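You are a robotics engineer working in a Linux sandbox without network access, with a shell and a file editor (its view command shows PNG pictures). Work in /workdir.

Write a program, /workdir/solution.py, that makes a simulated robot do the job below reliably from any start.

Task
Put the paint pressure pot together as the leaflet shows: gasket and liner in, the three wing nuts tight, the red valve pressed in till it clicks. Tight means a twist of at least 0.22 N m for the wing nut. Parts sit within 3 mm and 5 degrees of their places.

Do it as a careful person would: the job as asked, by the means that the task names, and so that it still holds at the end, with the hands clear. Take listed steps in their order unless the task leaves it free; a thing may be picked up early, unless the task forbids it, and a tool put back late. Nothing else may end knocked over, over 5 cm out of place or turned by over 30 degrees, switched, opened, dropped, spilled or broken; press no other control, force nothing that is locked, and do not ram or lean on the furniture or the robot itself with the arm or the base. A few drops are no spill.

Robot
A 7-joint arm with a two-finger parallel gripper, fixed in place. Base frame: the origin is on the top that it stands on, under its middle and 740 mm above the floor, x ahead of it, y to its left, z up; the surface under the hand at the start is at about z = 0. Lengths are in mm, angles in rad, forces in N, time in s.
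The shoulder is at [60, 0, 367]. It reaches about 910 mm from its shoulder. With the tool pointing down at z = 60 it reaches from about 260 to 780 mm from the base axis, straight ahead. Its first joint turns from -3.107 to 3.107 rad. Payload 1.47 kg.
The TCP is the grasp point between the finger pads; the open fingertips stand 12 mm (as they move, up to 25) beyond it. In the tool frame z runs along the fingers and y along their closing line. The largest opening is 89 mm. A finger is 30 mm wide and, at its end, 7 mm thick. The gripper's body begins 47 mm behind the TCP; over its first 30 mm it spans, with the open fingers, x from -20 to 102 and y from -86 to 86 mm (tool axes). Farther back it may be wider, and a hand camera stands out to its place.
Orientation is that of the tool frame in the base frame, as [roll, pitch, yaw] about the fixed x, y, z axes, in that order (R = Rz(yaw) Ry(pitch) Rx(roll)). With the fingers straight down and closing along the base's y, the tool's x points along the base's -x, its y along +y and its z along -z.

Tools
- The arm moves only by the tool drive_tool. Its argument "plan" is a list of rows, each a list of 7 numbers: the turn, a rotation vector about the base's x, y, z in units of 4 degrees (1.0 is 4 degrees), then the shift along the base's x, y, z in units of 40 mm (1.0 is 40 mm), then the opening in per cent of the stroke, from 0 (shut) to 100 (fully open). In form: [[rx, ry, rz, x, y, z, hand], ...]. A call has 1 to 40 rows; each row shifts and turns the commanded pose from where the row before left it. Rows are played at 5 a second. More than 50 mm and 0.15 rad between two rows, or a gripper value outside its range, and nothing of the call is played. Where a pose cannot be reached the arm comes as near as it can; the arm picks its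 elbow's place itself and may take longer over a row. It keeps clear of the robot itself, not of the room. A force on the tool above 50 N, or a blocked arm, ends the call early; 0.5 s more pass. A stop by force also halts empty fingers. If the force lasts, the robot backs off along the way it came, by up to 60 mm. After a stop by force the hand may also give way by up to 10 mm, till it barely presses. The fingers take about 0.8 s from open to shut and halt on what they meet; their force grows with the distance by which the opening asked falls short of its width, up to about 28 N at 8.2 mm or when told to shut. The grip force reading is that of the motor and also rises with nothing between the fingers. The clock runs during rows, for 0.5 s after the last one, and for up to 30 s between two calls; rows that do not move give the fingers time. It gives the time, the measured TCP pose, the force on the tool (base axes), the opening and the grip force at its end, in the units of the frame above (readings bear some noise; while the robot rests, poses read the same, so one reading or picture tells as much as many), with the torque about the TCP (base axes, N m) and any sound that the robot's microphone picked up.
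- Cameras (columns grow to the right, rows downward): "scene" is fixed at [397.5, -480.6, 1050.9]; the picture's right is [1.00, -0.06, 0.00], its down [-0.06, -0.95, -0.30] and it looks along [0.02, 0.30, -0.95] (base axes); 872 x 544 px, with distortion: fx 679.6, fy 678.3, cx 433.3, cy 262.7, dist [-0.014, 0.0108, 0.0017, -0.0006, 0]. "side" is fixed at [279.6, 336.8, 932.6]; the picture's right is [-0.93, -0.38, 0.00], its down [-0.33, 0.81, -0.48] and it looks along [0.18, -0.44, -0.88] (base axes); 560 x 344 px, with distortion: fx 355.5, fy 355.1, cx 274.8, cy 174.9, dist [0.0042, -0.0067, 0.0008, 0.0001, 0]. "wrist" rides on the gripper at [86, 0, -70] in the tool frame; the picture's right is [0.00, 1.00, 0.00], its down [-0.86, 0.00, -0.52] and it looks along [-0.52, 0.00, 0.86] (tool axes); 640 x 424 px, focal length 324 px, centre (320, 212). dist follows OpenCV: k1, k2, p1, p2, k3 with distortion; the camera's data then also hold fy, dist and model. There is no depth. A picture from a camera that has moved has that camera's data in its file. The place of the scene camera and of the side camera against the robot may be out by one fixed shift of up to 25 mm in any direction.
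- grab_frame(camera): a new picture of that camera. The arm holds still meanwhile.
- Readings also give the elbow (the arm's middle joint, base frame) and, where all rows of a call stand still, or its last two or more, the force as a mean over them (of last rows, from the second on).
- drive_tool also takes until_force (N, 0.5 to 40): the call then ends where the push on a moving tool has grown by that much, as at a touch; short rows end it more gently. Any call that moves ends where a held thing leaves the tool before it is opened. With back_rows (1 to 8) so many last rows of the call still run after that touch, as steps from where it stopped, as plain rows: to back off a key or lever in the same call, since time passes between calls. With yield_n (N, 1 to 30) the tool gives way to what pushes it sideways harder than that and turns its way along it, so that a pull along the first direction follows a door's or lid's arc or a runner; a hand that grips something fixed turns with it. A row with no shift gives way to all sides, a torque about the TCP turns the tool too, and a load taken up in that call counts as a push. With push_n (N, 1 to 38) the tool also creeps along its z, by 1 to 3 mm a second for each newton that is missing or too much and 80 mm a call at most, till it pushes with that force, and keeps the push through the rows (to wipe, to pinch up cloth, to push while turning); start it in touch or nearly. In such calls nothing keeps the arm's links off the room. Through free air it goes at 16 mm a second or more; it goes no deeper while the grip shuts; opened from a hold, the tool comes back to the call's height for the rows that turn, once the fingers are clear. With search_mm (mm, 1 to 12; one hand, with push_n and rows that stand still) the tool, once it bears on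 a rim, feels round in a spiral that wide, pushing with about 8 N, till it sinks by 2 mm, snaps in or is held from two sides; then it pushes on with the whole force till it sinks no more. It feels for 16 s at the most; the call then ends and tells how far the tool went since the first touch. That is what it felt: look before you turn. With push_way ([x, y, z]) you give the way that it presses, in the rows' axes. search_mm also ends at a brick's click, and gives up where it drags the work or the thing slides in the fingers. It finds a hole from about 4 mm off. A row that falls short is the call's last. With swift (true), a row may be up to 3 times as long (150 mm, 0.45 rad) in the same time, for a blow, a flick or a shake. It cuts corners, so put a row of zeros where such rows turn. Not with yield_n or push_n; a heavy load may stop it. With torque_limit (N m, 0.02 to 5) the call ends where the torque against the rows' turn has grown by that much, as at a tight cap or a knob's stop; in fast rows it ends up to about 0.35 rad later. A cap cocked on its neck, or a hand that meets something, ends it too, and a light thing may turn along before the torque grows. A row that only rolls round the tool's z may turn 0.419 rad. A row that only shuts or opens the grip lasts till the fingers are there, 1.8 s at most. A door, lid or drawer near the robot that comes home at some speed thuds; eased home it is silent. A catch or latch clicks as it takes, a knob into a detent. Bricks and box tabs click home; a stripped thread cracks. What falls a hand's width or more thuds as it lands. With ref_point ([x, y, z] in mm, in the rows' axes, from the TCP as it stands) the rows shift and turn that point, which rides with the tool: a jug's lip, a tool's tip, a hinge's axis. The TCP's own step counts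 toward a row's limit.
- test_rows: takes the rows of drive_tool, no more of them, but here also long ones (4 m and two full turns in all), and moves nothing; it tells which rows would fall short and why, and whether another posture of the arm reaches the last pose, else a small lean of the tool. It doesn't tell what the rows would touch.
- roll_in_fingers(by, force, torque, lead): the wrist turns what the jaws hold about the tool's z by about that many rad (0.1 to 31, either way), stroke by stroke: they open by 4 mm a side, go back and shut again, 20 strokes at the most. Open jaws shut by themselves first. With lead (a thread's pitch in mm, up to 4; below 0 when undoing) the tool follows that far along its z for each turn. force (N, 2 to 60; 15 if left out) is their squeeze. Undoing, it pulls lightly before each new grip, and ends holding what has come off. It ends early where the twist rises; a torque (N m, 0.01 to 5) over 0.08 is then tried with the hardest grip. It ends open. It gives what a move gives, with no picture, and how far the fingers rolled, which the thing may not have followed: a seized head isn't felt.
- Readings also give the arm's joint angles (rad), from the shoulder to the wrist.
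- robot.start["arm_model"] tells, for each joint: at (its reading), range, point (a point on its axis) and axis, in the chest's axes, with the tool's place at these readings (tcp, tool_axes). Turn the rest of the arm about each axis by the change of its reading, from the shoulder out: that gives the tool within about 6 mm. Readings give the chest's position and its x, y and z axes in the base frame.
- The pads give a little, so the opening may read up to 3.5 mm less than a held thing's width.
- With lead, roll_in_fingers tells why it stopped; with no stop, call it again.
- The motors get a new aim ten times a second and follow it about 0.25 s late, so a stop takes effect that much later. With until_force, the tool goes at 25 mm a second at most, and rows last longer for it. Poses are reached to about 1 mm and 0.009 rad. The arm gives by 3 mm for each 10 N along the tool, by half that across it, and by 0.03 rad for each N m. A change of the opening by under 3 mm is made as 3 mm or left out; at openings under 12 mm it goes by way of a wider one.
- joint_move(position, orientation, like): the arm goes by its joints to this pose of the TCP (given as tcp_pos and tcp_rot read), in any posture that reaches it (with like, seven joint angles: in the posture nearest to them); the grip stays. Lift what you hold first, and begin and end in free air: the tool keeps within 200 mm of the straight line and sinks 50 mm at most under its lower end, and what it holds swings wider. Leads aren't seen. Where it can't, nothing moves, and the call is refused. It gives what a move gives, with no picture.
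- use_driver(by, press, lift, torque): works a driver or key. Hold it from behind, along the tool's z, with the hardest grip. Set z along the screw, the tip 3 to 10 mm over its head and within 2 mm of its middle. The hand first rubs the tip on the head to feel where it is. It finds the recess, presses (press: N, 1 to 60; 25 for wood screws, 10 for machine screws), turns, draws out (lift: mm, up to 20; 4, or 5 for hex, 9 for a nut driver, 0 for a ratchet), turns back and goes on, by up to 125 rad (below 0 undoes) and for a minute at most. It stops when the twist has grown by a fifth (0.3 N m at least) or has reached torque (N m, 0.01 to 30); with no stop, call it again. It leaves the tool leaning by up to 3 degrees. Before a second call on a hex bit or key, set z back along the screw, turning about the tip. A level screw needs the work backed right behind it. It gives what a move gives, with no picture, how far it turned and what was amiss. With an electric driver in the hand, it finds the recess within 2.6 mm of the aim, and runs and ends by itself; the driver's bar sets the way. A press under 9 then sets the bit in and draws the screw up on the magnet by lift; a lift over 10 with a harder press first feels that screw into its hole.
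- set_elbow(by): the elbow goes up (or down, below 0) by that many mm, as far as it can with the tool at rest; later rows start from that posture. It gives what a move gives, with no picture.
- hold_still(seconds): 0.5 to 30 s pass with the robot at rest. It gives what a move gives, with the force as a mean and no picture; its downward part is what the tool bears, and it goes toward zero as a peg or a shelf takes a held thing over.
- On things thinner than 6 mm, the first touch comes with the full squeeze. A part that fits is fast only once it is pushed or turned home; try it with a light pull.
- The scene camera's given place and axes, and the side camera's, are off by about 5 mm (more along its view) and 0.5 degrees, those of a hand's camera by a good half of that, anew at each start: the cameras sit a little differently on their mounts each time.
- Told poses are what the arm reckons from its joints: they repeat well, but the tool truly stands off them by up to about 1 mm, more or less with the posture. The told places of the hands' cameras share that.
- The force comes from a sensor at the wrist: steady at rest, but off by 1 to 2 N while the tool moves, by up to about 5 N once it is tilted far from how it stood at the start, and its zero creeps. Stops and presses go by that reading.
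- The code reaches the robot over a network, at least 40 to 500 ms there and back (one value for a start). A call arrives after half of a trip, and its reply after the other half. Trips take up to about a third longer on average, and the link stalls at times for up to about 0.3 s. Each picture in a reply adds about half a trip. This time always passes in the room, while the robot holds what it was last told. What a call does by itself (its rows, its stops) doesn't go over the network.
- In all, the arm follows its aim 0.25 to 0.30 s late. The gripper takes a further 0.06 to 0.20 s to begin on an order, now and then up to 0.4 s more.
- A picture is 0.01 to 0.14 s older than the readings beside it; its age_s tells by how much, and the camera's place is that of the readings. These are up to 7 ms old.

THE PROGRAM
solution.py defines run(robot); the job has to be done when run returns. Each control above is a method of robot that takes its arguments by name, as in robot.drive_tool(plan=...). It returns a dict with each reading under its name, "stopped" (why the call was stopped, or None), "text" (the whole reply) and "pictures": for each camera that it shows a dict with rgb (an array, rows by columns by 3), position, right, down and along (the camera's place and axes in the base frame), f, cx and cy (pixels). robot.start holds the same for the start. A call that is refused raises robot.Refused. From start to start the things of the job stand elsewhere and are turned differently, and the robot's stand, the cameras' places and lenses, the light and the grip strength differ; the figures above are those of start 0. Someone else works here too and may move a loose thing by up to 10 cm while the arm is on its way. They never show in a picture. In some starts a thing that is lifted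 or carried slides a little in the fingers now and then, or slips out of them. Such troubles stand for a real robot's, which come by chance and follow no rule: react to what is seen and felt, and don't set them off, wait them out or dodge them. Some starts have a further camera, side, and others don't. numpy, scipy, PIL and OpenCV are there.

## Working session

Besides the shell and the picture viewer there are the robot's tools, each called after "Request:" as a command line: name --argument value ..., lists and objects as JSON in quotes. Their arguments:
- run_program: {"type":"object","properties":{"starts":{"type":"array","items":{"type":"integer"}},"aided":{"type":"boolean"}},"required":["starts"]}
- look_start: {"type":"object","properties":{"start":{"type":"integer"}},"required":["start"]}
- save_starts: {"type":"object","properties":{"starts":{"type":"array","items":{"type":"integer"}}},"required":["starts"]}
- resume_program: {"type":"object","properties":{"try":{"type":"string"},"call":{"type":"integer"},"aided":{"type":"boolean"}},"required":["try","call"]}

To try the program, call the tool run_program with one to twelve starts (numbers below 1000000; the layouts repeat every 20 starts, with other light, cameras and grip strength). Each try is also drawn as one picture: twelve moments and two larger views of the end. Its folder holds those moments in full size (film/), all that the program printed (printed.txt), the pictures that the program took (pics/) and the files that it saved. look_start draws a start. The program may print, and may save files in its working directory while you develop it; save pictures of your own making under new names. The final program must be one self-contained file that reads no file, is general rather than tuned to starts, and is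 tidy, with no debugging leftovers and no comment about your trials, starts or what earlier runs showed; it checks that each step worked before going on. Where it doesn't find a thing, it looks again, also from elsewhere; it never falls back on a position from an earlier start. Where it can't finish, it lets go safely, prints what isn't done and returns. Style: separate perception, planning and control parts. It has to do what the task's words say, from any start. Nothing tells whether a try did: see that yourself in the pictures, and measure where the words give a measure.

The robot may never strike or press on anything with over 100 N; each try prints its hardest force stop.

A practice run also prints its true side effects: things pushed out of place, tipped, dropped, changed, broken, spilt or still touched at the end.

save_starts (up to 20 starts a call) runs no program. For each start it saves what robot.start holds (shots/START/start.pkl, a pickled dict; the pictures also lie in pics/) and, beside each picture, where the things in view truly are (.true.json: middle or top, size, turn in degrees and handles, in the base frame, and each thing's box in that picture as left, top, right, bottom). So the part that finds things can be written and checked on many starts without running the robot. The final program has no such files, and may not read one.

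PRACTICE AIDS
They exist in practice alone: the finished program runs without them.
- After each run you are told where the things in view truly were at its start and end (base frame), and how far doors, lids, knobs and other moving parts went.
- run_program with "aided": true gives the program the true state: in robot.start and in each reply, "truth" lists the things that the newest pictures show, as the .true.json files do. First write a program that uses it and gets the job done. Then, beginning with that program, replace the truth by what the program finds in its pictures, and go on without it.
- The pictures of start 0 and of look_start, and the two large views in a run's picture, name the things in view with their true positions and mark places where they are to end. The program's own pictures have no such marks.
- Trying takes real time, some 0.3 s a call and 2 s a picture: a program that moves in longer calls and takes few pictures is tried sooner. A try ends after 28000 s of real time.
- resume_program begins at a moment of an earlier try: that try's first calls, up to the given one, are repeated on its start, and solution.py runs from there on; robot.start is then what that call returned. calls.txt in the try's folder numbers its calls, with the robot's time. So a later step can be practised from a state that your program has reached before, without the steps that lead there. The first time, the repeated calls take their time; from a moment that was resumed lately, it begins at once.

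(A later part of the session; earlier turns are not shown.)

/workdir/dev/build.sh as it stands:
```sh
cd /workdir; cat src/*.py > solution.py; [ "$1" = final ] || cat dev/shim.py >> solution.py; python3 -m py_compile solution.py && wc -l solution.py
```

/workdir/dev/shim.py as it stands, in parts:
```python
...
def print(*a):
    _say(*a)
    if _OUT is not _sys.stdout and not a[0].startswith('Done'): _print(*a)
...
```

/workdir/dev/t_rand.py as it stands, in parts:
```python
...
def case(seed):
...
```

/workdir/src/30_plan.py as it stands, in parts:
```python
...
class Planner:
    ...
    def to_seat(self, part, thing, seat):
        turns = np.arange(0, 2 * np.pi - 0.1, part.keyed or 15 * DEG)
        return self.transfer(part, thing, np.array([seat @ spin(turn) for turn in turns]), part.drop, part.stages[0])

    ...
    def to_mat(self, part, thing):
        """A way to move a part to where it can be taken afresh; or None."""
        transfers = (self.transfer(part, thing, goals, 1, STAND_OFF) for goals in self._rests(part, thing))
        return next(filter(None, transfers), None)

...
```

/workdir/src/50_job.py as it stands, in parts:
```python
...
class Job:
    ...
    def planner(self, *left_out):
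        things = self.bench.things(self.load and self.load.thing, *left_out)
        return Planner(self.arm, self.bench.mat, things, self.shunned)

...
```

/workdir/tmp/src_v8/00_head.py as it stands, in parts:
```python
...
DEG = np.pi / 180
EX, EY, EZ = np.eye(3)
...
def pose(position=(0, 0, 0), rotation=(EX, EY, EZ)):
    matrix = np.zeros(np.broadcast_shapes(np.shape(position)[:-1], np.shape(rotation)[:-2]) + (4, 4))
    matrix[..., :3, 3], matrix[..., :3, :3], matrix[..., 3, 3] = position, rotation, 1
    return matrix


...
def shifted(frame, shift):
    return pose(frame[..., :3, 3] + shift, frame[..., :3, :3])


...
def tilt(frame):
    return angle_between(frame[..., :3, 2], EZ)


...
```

```bash
cd /workdir; cat src/30_plan.py
```

```text
# ======================================================================================
# Planning
# ======================================================================================

DOWN = np.diag([-1.0, 1.0, -1.0])
STAND_OFF, TRAVEL_HEIGHT, UNSEEN_HEIGHT, STEEPEST = 45.0, 150.0, 280.0, 92 * DEG
CARRY_HEIGHTS, PUSH_LENGTH, WORTH_TRYING = (50, 75, 108), 60.0, 0.1
HEADROOM, OPEN_ABOVE = 700.0, 370.0  # shelves may hang this low, except within that radius of the shoulder
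MAST, MAST_RADIUS = (-108, 165), 32.0
TIDY_POSTURES = np.array([[-2, -1, -1.2, 0.1, -2.87, -1.3, -2.87], [2, 1.9, 1.2, 3.1, 2.87, 2.9, 2.87]])
RISES, SLANTS = (0, 40, 90, 150, 220), (EZ, EZ + EX, EZ - EX, EZ + EY, EZ - EY)  # x is toward the robot
LONGEST_LEG = np.array([1.0, 1.5, 1.5, 1.5, 2, 2, 7])


def either_way(sizes):
    return sorted({sign * size for size in sizes for sign in (1, -1)})


def lean_of(tools):
    return np.pi - tilt(tools)


def leaning(leans, spacing, roll_step):
    """Rotations of the tool that lean it by these degrees to all sides, each with all rolls."""
    return np.array([rot(heading(2 * np.pi * share) * lean * DEG) @ rot(EZ * roll * DEG) @ DOWN
                     for lean in leans for share in fractions(lean, spacing) for roll in range(0, 360, roll_step)])


def backed(tools, distance):
    return tools @ pose(np.multiply.outer(distance, -EZ))


def awkwardness(joints):
    """A cost for postures with the elbow out or folded up, the wrist flipped or straight, or the hand rolled far."""
    _, _, swivel, fold, turn, bend, roll = joints.T
    return (0.05 * swivel ** 2 + 0.01 * turn ** 4 + 0.002 * roll ** 4 + np.interp(fold, (2.95, 3.1), (0, 0.6))
            + np.interp(bend, (-1, -0.3, 0, 0.3), (0.3, 0.1, 0.4, 0)))


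@dataclass(frozen=True)
class Handle:
    """A feature of a part on which the fingers can close."""
    width: float
    points: tuple  # points of the part that may come between the pads, the best first
    depths: tuple  # how far the fingertips reach past the places that they press, the best first
    leans: range  # degrees by which the fingers may lean about their closing line
    asides: tuple = (0,)  # how far the point may lie from the middle of the pads, either way
    bearings: tuple = ()  # degrees of the closing line about the axis; any, if none are given
    axis: tuple = (0, 0, 1)
    tips: tuple = (0, 0, 0)  # from the point to either of two tips, if it is those that the pads press
    ring: float = 0.0  # the radius of a ring that is taken by its wall
    squeeze: float = 0.0  # the opening to ask for while holding
    cost: float = 0.0

    def grasps(self, up):
        """Tool poses in the part's frame, and their costs; `up` is the vertical in that frame."""
        bearings = np.array(self.bearings or np.arctan2(up[1], up[0]) / DEG + np.arange(0, 360, 15)) * DEG
        rotations = np.array([rot(np.multiply(self.axis, bearing)) @ rot(EY * lean * DEG) @ DOWN
                              for bearing in bearings for lean in either_way(self.leans)])
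        across, _, along = np.abs(self.tips @ rotations).T
        frames, costs = [], []
        for (i, point), (j, depth), aside, wall in itertools.product(
                enumerate(self.points), enumerate(self.depths), either_way(self.asides), either_way([self.ring])):
            tools = backed(pose(point - rotations @ (aside, wall, 0), rotations), fingertip(self.width) - depth - along)
            on_pads = across + abs(aside) < FINGER_WIDTH / 2 - 2
            frames.append(tools[on_pads])
            costs.append(self.cost + 0.3 * i + 0.4 * j + 0.02 * abs(aside) + 0.06 * np.hypot(across, along)[on_pads])
        return np.vstack(frames), np.concatenate(costs)

    def fits(self, opening):
        """Whether fingers that have halted at this opening may be holding the handle."""
        return max(self.width - 4.5, self.width / 3) < opening < self.width + 4

    @property
    def wide(self):
        return self.width + 18

    @property
    def loose(self):
        return self.width + 9


@dataclass(frozen=True)
class Part:
    """How a part is taken and where it goes; heights are counted from its seat."""
    model: Model
    handles: tuple
    seat: float  # the height of its seat in the pot's frame
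    stages: tuple  # the heights at which it is lined up on its way in
    drop: float  # from this height it may be left to sink home
    keyed: float = 0.0  # the period of the turns at which it fits; any turn, if 0
    rests: tuple = (0,)  # degrees of tilt at which it can be set down on the mat
    play: float = 3.5  # how far aside of its seat it may seem to be when it sits at the right height

    def sits(self, thing, seat):
        offset = thing.middle - apply(seat, self.model.middle)
        return (norm(offset[:2]) < self.play and abs(offset[2]) < 2.5
                and gap(aligned(seat, thing.pose, self.keyed), thing.pose)[1] * self.model.radius < 3)


GASKET_PART = Part(GASKET, seat=92, stages=(90, 22), drop=13, play=2.2, handles=(
    Handle(17.5, ((0, 0, 2.2),), (7, 4, 2, 1), range(0, 31, 10), (0, 11), ring=39.3),))
LINER_PART = Part(LINER, seat=18, stages=(135, 90), drop=16, rests=(0, 90), handles=(
    Handle(58, ((0, 0, 83), (0, 0, 50), (0, 0, 12)), (10, 5), range(0, 166, 15), squeeze=51),))
LID_PART = Part(LID, seat=97, stages=(120, 48), drop=2, keyed=LID.period, rests=(56.5,), handles=(
    Handle(26, ((0, 0, 41),), (14, 9, 5), range(0, 91, 10), (0, 6)),
    Handle(7, ((0, 0, -25), (0, 0, -40)), (12, 7), range(60, 151, 10), cost=1.5),
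    Handle(21, tuple(apply(stud, (0, 0, 11)) for stud in STUDS), (9, 5), range(0, 181, 20), cost=2)))
NUT_HUB = Handle(18, ((0, 0, 7),), (4.5, 2, 0, -2), range(0, 61, 10), (0, 8), (0, 180, -15, 15, 165, 195))
NUT_TIPS = Handle(36.6, ((0, 0, 15.5),), (7.5, 5.5, 4, 3, 2, 1.2), range(0, 131, 10), (0, 4, 6.5, 9, 11, 13),
                  tuple(either_way(range(68, 113, 11))), tips=(18.2, 0, 0), cost=1)
NUT_PART = Part(NUT, seat=126.5, stages=(24,), drop=3, rests=(0, 25), handles=(
    NUT_HUB,
    Handle(3.5, ((0, 0, 18), (14, 0, 17), (-14, 0, 17)), (4, 2.5), range(0, 61, 10), (0, 8), (0, 180), cost=1.4),
    NUT_TIPS,
    Handle(21.8, ((0, 0, 10.9),), (7.5, 4), range(0, 181, 15), (0, 9), (90, 270), axis=(1, 0, 0), cost=4)))
VALVE_PART = Part(VALVE, seat=137, stages=(25,), drop=3, rests=(88,), handles=(
    Handle(19.6, ((0, 0, 30), (0, 0, 17)), (9, 6, 3), range(0, 151, 10), (0, 8)),
    Handle(39.8, ((0, 0, 19.9),), (7, 4), range(0, 181, 15), (0, 9), (90, 270), axis=(1, 0, 0), cost=4)))


class Arm:
    """The arm's kinematics, for many postures at once."""

    def __init__(self, start):
        model, chest = start["arm_model"], pose(start["chest position"], np.transpose(start["chest axes"]))
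        self.at = np.array(model["at"])
        self.range = np.clip(np.transpose(model["range"]) + [[0.08], [-0.08]], *TIDY_POSTURES)
        self.points, self.axes = apply(chest, model["point"]), unit(model["axis"]) @ chest[:3, :3].T
        self.tool = chest @ pose(model["tcp"], np.transpose(model["tool_axes"]))
        self.shoulder, elbow, wrist = self.points[[1, 3, 5]]
        self.stretch = 0.975 * (norm(elbow - self.shoulder) + norm(wrist - elbow))

    def forward(self, joints):
        """The tool's poses, and a point on each joint's axis and its direction."""
        frames, points, axes = pose(), [], []
        for point, axis, angles in zip(self.points, self.axes, (joints - self.at).T):
            rotations = Rotation.from_rotvec(np.outer(angles, axis)).as_matrix()
            frames = frames @ pose(point - rotations @ point, rotations)
            points.append(frames[:, :3] @ np.r_[point, 1])
            axes.append(frames[:, :3, :3] @ axis)
        return frames @ self.tool, np.stack(points, 1), np.stack(axes, 1)

    def solve(self, tools):
        """Joint angles for tool poses, with the elbow up and the wrist bent the handier way, and which are reached."""
        joints, costs = np.zeros((len(tools), 7)), np.full(len(tools), np.inf)
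        for bend in (1.0, -0.7):
            live = np.flatnonzero(costs > 0.2)
            if len(live):
                found, reached = self.adjust(tools[live], self._guess(tools[live], bend))
                better = reached & (awkwardness(found) < costs[live])
                joints[live[better]], costs[live[better]] = found[better], awkwardness(found[better])
        return joints, costs < np.inf

    def _guess(self, tools, bend):
        x, y, _ = (backed(tools, 200)[:, :3, 3] - self.shoulder).T
        joints = np.tile([0, 0.2, 0, 1.8, 0, bend, 0], (len(tools), 1))
        joints[:, 0] = np.arctan2(y, x)
        twist = self.forward(joints)[0][:, :3, :3].swapaxes(1, 2) @ tools[:, :3, :3]
        joints[:, 6] = np.arctan2(twist[:, 1, 0] - twist[:, 0, 1], twist[:, 0, 0] + twist[:, 1, 1])
        joints[:, 4] = np.copysign(0.3, joints[:, 6])
        return joints

    def adjust(self, tools, joints):
        """Joint angles for tool poses, near the given ones, and whether each pose is reached."""
        pull = np.array([0, 0, 8e-4, 0, 1e-4, 0, 0])
        for turn in range(24):
            reached, points, axes = self.forward(joints)
            turns = rotvec(tools[:, :3, :3] @ reached[:, :3, :3].swapaxes(1, 2))
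            error = np.c_[(tools - reached)[:, :3, 3] / 300, turns]
            jacobian = np.concatenate([np.cross(axes, reached[:, None, :3, 3] - points) / 300, axes], 2)
            excess = joints - np.clip(joints, *self.range)
            damping = np.eye(7) * (pull + 1e-3 + 0.1 * (excess != 0))[:, None]
            slope = jacobian @ error[..., None] - (turn < 20) * (pull * joints + 0.1 * excess)[..., None]
            step = np.linalg.solve(jacobian @ jacobian.swapaxes(1, 2) + damping, slope)[..., 0]
            joints = joints + step / np.maximum(1, np.abs(step).max(1, keepdims=True) / 0.4)
        bent = norm(points[:, 5] - self.shoulder) < self.stretch
        return joints, (norm(error) < 0.003) & (norm(excess) < 0.05) & bent

    def balls(self, joints, load):
        """Balls that stand for the forearm, the wrist, and a load given in the tool frame."""
        tools, points, _ = self.forward(joints)
        elbow, wrist, flange = points[:, 3], points[:, 5], tools[:, :3] @ (0, 0, -235, 1)
        centres = np.stack([elbow, (elbow + wrist) / 2, (elbow + 3 * wrist) / 4, wrist, flange], 1)
        return np.concatenate([centres, apply(tools, load[:, :3])], 1), np.r_[75, 75, 70, 70, 55, load[:, 3]]


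@dataclass
class Transfer:
    """A way to take a part (the tool's pose in its frame, and the shift that lifts it clear) and where to put it."""
    handle: Handle
    grasp: np.ndarray
    lift: np.ndarray
    goal: np.ndarray
    cost: float


class Planner:
    """Chooses viewpoints, grasps and routes that keep clear of the bench and of the given things."""

    def __init__(self, arm, mat, things, shunned=()):
        self.arm, self.mat, self.things, self.shunned = arm, mat, things, shunned
        self.planes = np.array([[0, 0, 1, -UNSEEN_HEIGHT if mat is None else 1]])
        if mat is not None:
            swept = [arm.shoulder + (610 if a <= 90 else 450) * heading(a * DEG) for a in range(-90, 270, 30)]
            outline = cv2.approxPolyDP(cv2.convexHull(np.vstack([mat, swept])[:, :2].astype(np.int32)), 15, True)
            self.planes = np.vstack([self.planes, -np.insert(ConvexHull(outline[:, 0]).equations, 2, 0, axis=1)])

    def _rooms(self, centres, radii):
        """The clearance of each ball, from one obstacle after another."""
        for plane in self.planes:
            yield centres @ plane[:3] + plane[3] - radii
        yield norm(centres[..., :2] - MAST) - MAST_RADIUS - radii
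        if self.mat is not None:
            out = norm(centres[..., :2] - self.arm.shoulder[:2])
            yield np.maximum(HEADROOM - centres[..., 2], OPEN_ABOVE - out) - radii
        for thing in self.things:
            near = norm(centres - thing.middle) < thing.model.radius + radii + 32
            if near.any():
                room = np.full(near.shape, np.inf)
                room[near] = thing.distance(centres[near])
                yield room - radii

    def _room(self, centres, radii):
        return functools.reduce(np.minimum, self._rooms(centres, radii))

    def _ascent(self, tool, joints, lift, slant):
        """Postures that raise a tool by so much, drawing it in or out where it would else leave the arm's reach."""
        inward, postures = unit((self.arm.shoulder - tool[:3, 3]) * [1, 1, 0]), [joints]
        ways = (slant + np.outer((0, 0.2, -0.3, 0.5, 1), EX)) @ [inward, np.cross(EZ, inward), EZ]
        for height in np.linspace(0, lift, int(np.ceil((lift - 15) / 130)) + 1)[1:]:
            raised, reached = self.arm.adjust(shifted(tool, height * ways), np.tile(postures[-1], (len(ways), 1)))
            postures += list(raised[reached][:1])
        return postures

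    def _crossing(self, first, last, depth=3):
        """Postures to pass between two others, where the tool would else swing far up, down or out."""
        joints = np.array([first, last, (first + last) / 2])
        tools = self.arm.forward(joints)[0]
        places = tools[:, :3, 3] - self.arm.shoulder
        out, up = (0.5, 0.5, -1) @ np.c_[norm(places[:, :2]), places[:, 2]]
        if depth and np.hypot(out, up) > 50:
            tool = shifted(tools[2:], out * unit(places[2] * [1, 1, 0]) + up * EZ)
            (middle,), (reached,) = self.arm.adjust(tool, joints[2:])
            if reached:
                return [*self._crossing(first, middle, depth - 1), middle, *self._crossing(middle, last, depth - 1)]
        return []

    def low_way(self, tool, joints, target, load):
        """The ends of a level stretch toward the target, as low and as long as there is room for; perhaps none."""
        way, lowest = (target - tool)[:3, 3] * [1, 1, 0], (apply(tool, load[:, :3])[:, 2] - load[:, 3]).min()
        shifts, options = np.outer(np.arange(0, max(norm(way) - 100, 1), 10), unit(way)), [(0, [])]
        for height in np.maximum(CARRY_HEIGHTS, lowest):
            tools = shifted(tool, shifts + (height - lowest) * EZ)
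            postures, reached = self.arm.adjust(tools, np.tile(joints, (len(tools), 1)))
            room = self._room(*self.arm.balls(postures, load)).min(1)
            count = np.argmin([*(reached & (room > np.clip(room[0] - 1, 12, 25))), False])
            options.append((max(count - 4, 0) * (TRAVEL_HEIGHT - height), tools[[0, count - 1]]))
        return max(options, key=lambda option: option[0])[1]

    def route(self, joints, target, load, least_rise):
        """Legs that lead to the target, high enough to keep the load clear: tool poses, and the last one's joints."""
        ends = np.array([self.arm.forward(joints[None])[0][0], target])
        last, reached = self.arm.solve(ends[1:])
        lowest = (apply(ends, load[:, :3])[..., 2] - load[:, 3]).min(1)
        base = max(lowest.min(), TRAVEL_HEIGHT if norm((ends[0] - ends[1])[:2, 3]) > 90 else 0) + least_rise
        options, pairs = [(0, [])], sorted(itertools.product(SLANTS, repeat=2), key=np.count_nonzero)
        for slants, rise in itertools.product(pairs, RISES) if reached[0] else ():
            up, down = map(self._ascent, ends, (joints, last[0]), np.maximum(0, base + rise - lowest), slants)
            legs = self._divided([*up, *self._crossing(up[-1], down[-1]), *down[::-1]], LONGEST_LEG)
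            legs = self._divided(np.vstack([joints, *legs]), 0.03)
            tools = [self.arm.forward(leg)[0] for leg in legs]
            tools[-1][-1] = target
            options.append((self._leeway(np.vstack([joints, *legs]), load), [*zip(tools, (leg[-1] for leg in legs))]))
            if max(leeway for leeway, _ in options) > min(0.1, 0.6 / len(options)):
                break
        return max(options, key=lambda option: option[0])[1]

    @staticmethod
    def _divided(corners, step):
        return [np.linspace(a, b, int(np.max(np.abs(b - a) / step)) + 2)[1:] for a, b in zip(corners, corners[1:])]

    def _leeway(self, path, load):
        """How much room a path gains, for each mm from its ends, where it passes closest to something."""
        places = self.arm.forward(path)[0][:, :3, 3]
        gone = norm(places - places[[0, -1], None]) + 0.1
        rooms = (np.minimum(room.min(1), 20) for room in self._rooms(*self.arm.balls(path, load)))
        return min(((room - np.minimum(room[[0, -1], None] - 1, 5)) / gone).max(0)[room < 20].min(initial=1)
                   for room in rooms)

    def _free(self, tools, load):
        """Joint angles for tool poses, and whether each is reached with room to spare."""
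        joints, free = self.arm.solve(tools)
        rough = np.vstack([load[::3], load[load[:, 3] > 10]])
        free[free] = self._room(*self.arm.balls(joints[free], rough)).min(1, initial=np.inf) > 20
        return joints, free

    def overview(self, radius, height, bearings):
        """Tool poses from which the camera looks down on the bench, along an arc round the robot."""
        for bearing in np.array(bearings) * DEG:
            rotation = rot(EZ * (bearing + np.pi / 2)) @ rot(EY * 25 * DEG) @ DOWN
            eyes = grid(radius - np.r_[0, 80, 160], [height]) @ [heading(bearing), EZ]
            tools = pose(self.arm.shoulder * [1, 1, 0] + eyes - rotation @ CAMERA[:3, 3], rotation)
            yield from tools[self._free(tools, hand_balls(STROKE))[1]][:1]

    @staticmethod
    def _aim(load):
        """A line of sight, in the tool frame, that passes the fingers and their load widely."""
        aims = unit([(0, -0.1, 1), (-0.6, -0.3, 1), (0.6, -0.3, 1)]) @ CAMERA[:3, :3].T
        widths = angle_between(aims[:, None], load[:, :3] - CAMERA[:3, 3]).min(1)
        return aims[np.minimum(widths, 15 * DEG).argmax()]

    def viewpoints(self, thing, eyes, joints, load):
        """Tool poses that give the camera a close, clear sight of a thing, each well apart from the eyes before it."""
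        rotations = np.tile(leaning((0, 15, 30, 45), 3, 24), (2, 1, 1))
        sights, distance = rotations @ self._aim(load), 160 + 0.9 * thing.model.radius
        farther = np.repeat([0, 90], len(sights) // 2)
        tools = pose(thing.middle - (distance + farther)[:, None] * sights - rotations @ CAMERA[:3, 3], rotations)
        postures, free = self._free(tools, load)
        rays = thing.middle - sights[:, None] * np.arange(thing.model.radius + 10, distance, 10)[:, None]
        costs = np.where(free, 2 * lean_of(tools) ** 2 + 2 * (sights[:, 2] + 0.8) ** 2 + farther / 120
                         + 3 * awkwardness(postures) + 2 * (self._room(rays, 10).min(1) < 0), np.inf)
        used = [thing.middle - eye for eye in eyes]
        while costs.min() < np.inf:
            likeness = sum(np.clip(1 - angle_between(sights, sight) / (50 * DEG), 0, 1) for sight in used)
            best = np.argmin(costs + 3 * likeness + 0.05 * norm(postures - joints))
            yield tools[best]
            used, joints, costs[best] = [*used, sights[best]], postures[best], np.inf

    def _rate(self, tools, openings, shift, part=None):
        """A cost for working at each tool pose and leaving it by the shift; inf where that is not possible."""
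        costs = np.zeros(len(tools))
        for tool in self.shunned:
            costs += 0.6 * np.all(norm((tools - tool)[:, :3].swapaxes(1, 2)) < (0.4, 0.4, 0.1, 15), 1)
        for opening, back in (*((opening, 0) for opening in openings), (max(openings), 20), (max(openings), STAND_OFF)):
            live, balls = np.flatnonzero(costs < np.inf), hand_balls(opening)
            centres = apply(backed(tools[live], back), balls[:, :3])
            room = self._room(centres, balls[:, 3])
            costs[live] += np.where(room.min(1) > 0, 0.002 * np.exp(-np.abs(room) / 4).sum(1), np.inf)
            if part and len(live):
                room = part.distance(centres.reshape(-1, 3)).reshape(room.shape) - balls[:, 3]
                costs[live[room.min(1) < (0 if opening == max(openings) else -2.4)]] = np.inf
                costs[live] += 0.4 * np.clip(3 - room.min(1), 0, 3) * (opening == max(openings))
        for share in (0.15, 0.4, 1):
            live, balls = np.flatnonzero(costs < np.inf), hand_balls(min(openings))
            room = self._room(apply(shifted(tools[live], share * shift), balls[:, :3]), balls[:, 3])
            costs[live[room.min(1) < 0]] = np.inf
        live, joints = np.flatnonzero(costs < np.inf), None
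        for poses in (tools, backed(tools, STAND_OFF), shifted(tools, shift)) if len(live) else ():
            joints, reached = self.arm.solve(poses[live]) if joints is None else self.arm.adjust(poses[live], joints)
            clear = self._room(*self.arm.balls(joints, np.zeros((0, 4)))).min(1) > 5
            costs[live] += np.where(reached & clear, awkwardness(joints), np.inf)
        return costs

    def _lift(self, thing):
        """The shift that takes a part clear of everything: straight up, unless something hangs over it."""
        ways = [EZ, *(unit(EZ + slope * heading(angle * DEG)) for slope in (0.6, 2) for angle in range(0, 360, 30))]
        lengths, options = np.arange(0, 170, 6), []
        for way in ways:
            room = self._room(thing.hull + lengths[:, None, None] * way, 0).min(1)
            free = max(7, np.argmax(room > 30))
            options.append((min(0, room[:free].min() - min(room[0], 0) + 1.5), lengths[free] * way))
            if not options[-1][0]:
                break
        return max(options, key=lambda option: option[0])[1]

    def _transfers(self, handle, thing, lift, goals, drop, entry, bound):
        """Ever better ways to take a thing by a handle to one of the goal poses, all costing less than the bound."""
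        grasps, costs = handle.grasps(thing.pose[2, :3])
        take_leans = lean_of(thing.pose @ grasps)
        ups, kinds = np.unique(goals[:, 2].round(4), axis=0, return_inverse=True)
        ups, kinds = np.einsum("ni,gij->ngj", ups, backed(grasps, -fingertip(handle.width))), kinds.ravel()
        above_mat = ups[..., 3] + drop > np.abs(ups[..., :2]) @ (FINGER_WIDTH / 2 - 0.5, handle.loose / 2)
        put_leans = np.where(above_mat, np.arccos(np.clip(-ups[..., 2], -1, 1)), np.pi)
        put_costs = put_leans ** 2 + np.clip(1 + 2 * ups[..., :3] @ CAMERA[:3, 2], 0, 2)  # the camera is to look down
        costs = costs + take_leans ** 2 + put_costs.min(0)
        order = np.argsort(costs)
        order, trials = order[np.maximum(take_leans, put_leans.min(0))[order] < STEEPEST], 150
        for batch in np.split(order, range(200, len(order), 200)):
            if not trials or costs[batch].min(initial=np.inf) + WORTH_TRYING >= bound:
                return
            rated = costs[batch] + self._rate(thing.pose @ grasps[batch], (handle.wide, handle.width), lift, thing)
            for cost, i in sorted(zip(rated, batch))[:min(trials, 40)]:
                if cost + WORTH_TRYING >= bound:
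                    break
                ends, trials = np.argsort(put_costs[kinds, i], kind="stable")[:48], trials - 1
                totals = cost + put_costs[kinds[ends], i] - put_costs[:, i].min() + self._rate(
                    shifted(goals[ends], EZ * drop) @ grasps[i], (handle.loose, handle.width), EZ * entry)
                if totals.min() < bound:
                    bound = totals.min()
                    yield Transfer(handle, grasps[i], lift, goals[ends[totals.argmin()]], bound)

    def transfer(self, part, thing, goals, drop, entry):
        """The best way to take a thing to one of the goal poses, from `entry` above it to within `drop`; or None."""
        lift, best, bound = self._lift(thing), None, np.inf
        for handle in part.handles:
            for best in self._transfers(handle, thing, lift, goals, drop, entry, bound) if handle.cost < bound else ():
                bound = best.cost
        return best

    def to_seat(self, part, thing, seat):
        turns = np.arange(0, 2 * np.pi - 0.1, part.keyed or 15 * DEG)
        return self.transfer(part, thing, np.array([seat @ spin(turn) for turn in turns]), part.drop, part.stages[0])

    def _spots(self, start):
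        """Three places on bare mat: well clear of everything, in easy reach, and on the way from a point to the pot."""
        bare = cKDTree(self.mat).query_ball_point(self.mat, 85, return_length=True) * MAT_CELL ** 2 / (np.pi * 85 ** 2)
        room = np.min([thing.distance(self.mat + 60 * EZ) for thing in self.things], 0)
        merit = 600 * bare + np.minimum(room, 170) - 0.4 * np.abs(norm((self.mat - self.arm.shoulder)[:, :2]) - 470)
        pot = next(thing for thing in self.things if thing.model is POT)
        merit -= 0.1 * (norm(self.mat - start) + norm(self.mat - pot.middle))
        spots = []
        for _ in range(3):
            spots.append(self.mat[merit.argmax()])
            merit = merit - 100 * (norm(self.mat - spots[-1]) < 70)
        return spots

    def _rests(self, part, thing):
        """Sets of poses at which a part can be left on the mat: the most upright first, at last tilted as it is."""
        spots, rolls = self._spots(thing.middle), np.arange(0, 2 * np.pi - 0.1, part.model.period or 15 * DEG)
        ways = [[rot(EX * lean * DEG) @ rot(EZ * roll) for roll in (rolls if lean else [0])] for lean in part.rests]
        for rotations in (*ways, [thing.pose[:3, :3]]):
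            lying = [part.model.resting(rotation) for rotation in rotations]
            yield np.vstack([pose(spot) @ spin(turn * DEG) @ lying for spot in spots for turn in range(0, 360, 30)])

    def to_mat(self, part, thing):
        """A way to move a part to where it can be taken afresh; or None."""
        transfers = (self.transfer(part, thing, goals, 1, STAND_OFF) for goals in self._rests(part, thing))
        return next(filter(None, transfers), None)

    def rest_for(self, part, thing, handle, held):
        """A pose on the mat at which a part that is held like this can be let go."""
        for goals in self._rests(part, thing):
            goals = goals[np.argsort(lean_of(goals @ inverse(held)), kind="stable")[:150]]
            tools = shifted(goals, 5 * EZ) @ inverse(held)
            costs = lean_of(tools) ** 2 + self._rate(tools, (handle.loose, handle.width), EZ * STAND_OFF)
            if costs.min() < np.inf:
                return goals[costs.argmin()]
        return pose(self._spots(thing.middle)[0]) @ part.model.resting(DOWN @ held[:3, :3])

    def push(self, thing):
        """A tool pose with the shut fingers beside a part, and the shift that slides it into the open; or None."""
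        rotations, low, options = leaning(range(0, 61, 15), 3, 20), thing.hull[:, 2].min(), []
        core = thing.hull[thing.hull[:, 2] > low + 3]
        for way in map(heading, np.arange(0, 360, 20) * DEG):
            rooms = self._room(core + np.arange(0, PUSH_LENGTH, 5)[:, None, None] * way, 0).min(1)
            if rooms.min() > min(rooms[0], 0) - 1.5:
                behind = 3 - ((core - thing.middle) @ way).min() + np.abs(way @ rotations) @ (FINGER_WIDTH / 2, 9, 12)
                heights = low + 3 + np.abs(rotations[:, 2]) @ (FINGER_WIDTH / 2, 7.5, 0)
                tips = thing.middle * [1, 1, 0] - np.outer(behind, way) + np.outer(heights, EZ)
                tools = backed(pose(tips, rotations), fingertip(0))[heights < low + 11]
                room = min(other.distance(thing.middle[None] + PUSH_LENGTH * way + 20 * EZ)[0] for other in self.things)
                costs = (self._rate(tools, (0,), PUSH_LENGTH * way, thing) + lean_of(tools) ** 2
                         + np.abs(tools[:, :3, 0] @ way) - min(room, 70) / 20)
                options.append((costs.min(), tools[costs.argmin()], PUSH_LENGTH * way))
        cost, *push = min(options, key=lambda option: option[0], default=[np.inf])
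        return push if cost < np.inf else None

    def _handiest(self, tools, roll):
        joints, reached = self.arm.solve(tools)
        return tools[np.argmin(np.abs(joints[:, 6] - roll) + 9 * ~reached)]

    def over_nut(self, nut):
        """The upright tool pose that has the pads at a nut's hub."""
        upright = aligned(pose(nut.middle - NUT.middle), nut.pose, 0)
        grasp = pose(EZ * (fingertip(18) + 3.5), DOWN)
        return self._handiest(np.array([upright @ spin(turn) @ grasp for turn in (0, np.pi)]), -0.5)

    def on_valve(self, valve):
        """The upright tool pose that has the shut fingertips on the valve's cap."""
        top = apply(valve.pose, EZ * VALVE.high[2]) + EZ * fingertip(0)
        return self._handiest(pose(top, leaning([0], 1, 15)), 0)
```

```bash
cd /workdir/dev; sh build.sh >/dev/null 2>&1 || (cd ..; sh dev/build.sh); cat > t_rand2.py <<'E'
from t_rand import *
for seed in range(int(sys.argv[1]),int(sys.argv[2])):
    if seed%7>2: continue
    res=[]
    for d in (0,-1):
        R,j,part,t,place,o=case(seed)
        if tilt(t.pose)<10*DEG: break
        t.pose=shifted(t.pose,d*EZ)
        seat=j.bench.pot.pose@shifted(place,EZ*part.seat); p=j.planner(t)
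        tr=p.to_seat(part,t,seat); k='seat'
        if not tr: tr=p.to_mat(part,t); k='mat'
        res.append((k,tr.handle.width,round(float(tr.cost),2)) if tr else None)
    if res: print(o,res,flush=True)
E
(timeout 500 python3 t_rand2.py 0 45 > ../tmp/p1.txt 2>&1 &  timeout 500 python3 t_rand2.py 45 90 > ../tmp/p2.txt 2>&1; wait); cat ../tmp/p1.txt ../tmp/p2.txt
```

```text
7 nut 38 dr T90 z8 pot263 r539 [('seat', 36.6, 5.03), ('seat', 36.6, 5.43)]
8 nut 34 dr T90 z0 pot291 r613 [('seat', 36.6, 5.14), ('seat', 36.6, 5.54)]
9 nut 27 dr T129 z12 pot60 r487 [('seat', 36.6, 6.17), ('seat', 36.6, 6.22)]
30 nut 21 dr T90 z-0 pot124 r223 [('mat', 36.6, 3.92), ('mat', 36.6, 4.32)]
37 nut 22 dr T129 z-0 pot302 r630 [('seat', 36.6, 6.51), ('seat', 36.6, 6.91)]
42 nut 20 dr T90 z8 pot251 r662 [('seat', 36.6, 3.15), ('seat', 36.6, 3.27)]
50 nut 35 dr T129 z8 pot263 r457 [None, None]
56 nut 26 dr T90 z8 pot183 r582 [('seat', 36.6, 4.73), ('seat', 36.6, 5.21)]
58 nut 29 dr T129 z0 pot262 r418 [('seat', 36.6, 5.39), ('seat', 36.6, 5.47)]
65 nut 22 dr T90 z8 pot226 r721 [None, None]
78 nut 34 dr T90 z8 pot187 r445 [('seat', 36.6, 6.3), None]
85 nut 34 dr T90 z12 pot57 r391 [('seat', 36.6, 3.89), ('seat', 36.6, 4.68)]
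86 nut 39 dr T90 z0 pot90 r474 [None, None]
```

```bash
cd /workdir; ls runs | tail -30; for d in runs/049*; do echo $d $(grep -h -c "Trying again" $d/printed.txt) $(grep -h "Trying again" $d/printed.txt | sed 's/.*Trying again: //' | tr '\n' ' ' | cut -c1-200); done
```

```text
042_start152
043_start156
044_start156
045_start156
046_start156
047_start160
047_start161
047_start167
047_start168
047_start172
047_start173
047_start174
047_start175
047_start176
047_start177
047_start178
047_start179
048_start176
049_start126
049_start151
049_start152
049_start156
049_start160
049_start161
049_start167
049_start168
049_start175
049_start176
049_start63
049_start77
runs/049_start126 0
runs/049_start151 1 the gasket slipped out of the fingers.
runs/049_start152 1 the wing nut slipped out of the fingers.
runs/049_start156 6 the wing nut slipped out of the fingers. the wing nut slipped out of the fingers. the wing nut slipped out of the fingers. the wing nut has moved. the wing nut slipped out of the fingers. the wing nut
runs/049_start160 0
runs/049_start161 1 the wing nut slipped out of the fingers.
runs/049_start167 2 the gasket slipped out of the fingers. the gasket slipped out of the fingers.
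runs/049_start168 1 the wing nut slipped out of the fingers.
runs/049_start175 0
runs/049_start176 8 the gasket slipped out of the fingers. the wing nut has moved. the wing nut has moved. the fingers missed the wing nut. the fingers missed the wing nut. the fingers missed the wing nut. the fingers mi
runs/049_start63 5 the liner slipped out of the fingers. the liner does not go in. the wing nut slipped out of the fingers. the wing nut has moved. the wing nut slipped out of the fingers.
runs/049_start77 3 the liner slipped out of the fingers. the liner slipped out of the fingers. the wing nut slipped out of the fingers.
```

```bash
cd /workdir; sh dev/build.sh final; cp solution.py tmp/final_v9.py; rm -rf tmp/src_v9; cp -r src tmp/src_v9; md5sum solution.py; wc solution.py; awk 'length>120' solution.py; grep -n -i -e truth -e shim -e "open(" -e debug solution.py; python3 -c "import solution"
```

```text
2001 solution.py
c494a22be8bdf13c95d67fbedaabcac5  solution.py
  2001  12320 104067 solution.py
```

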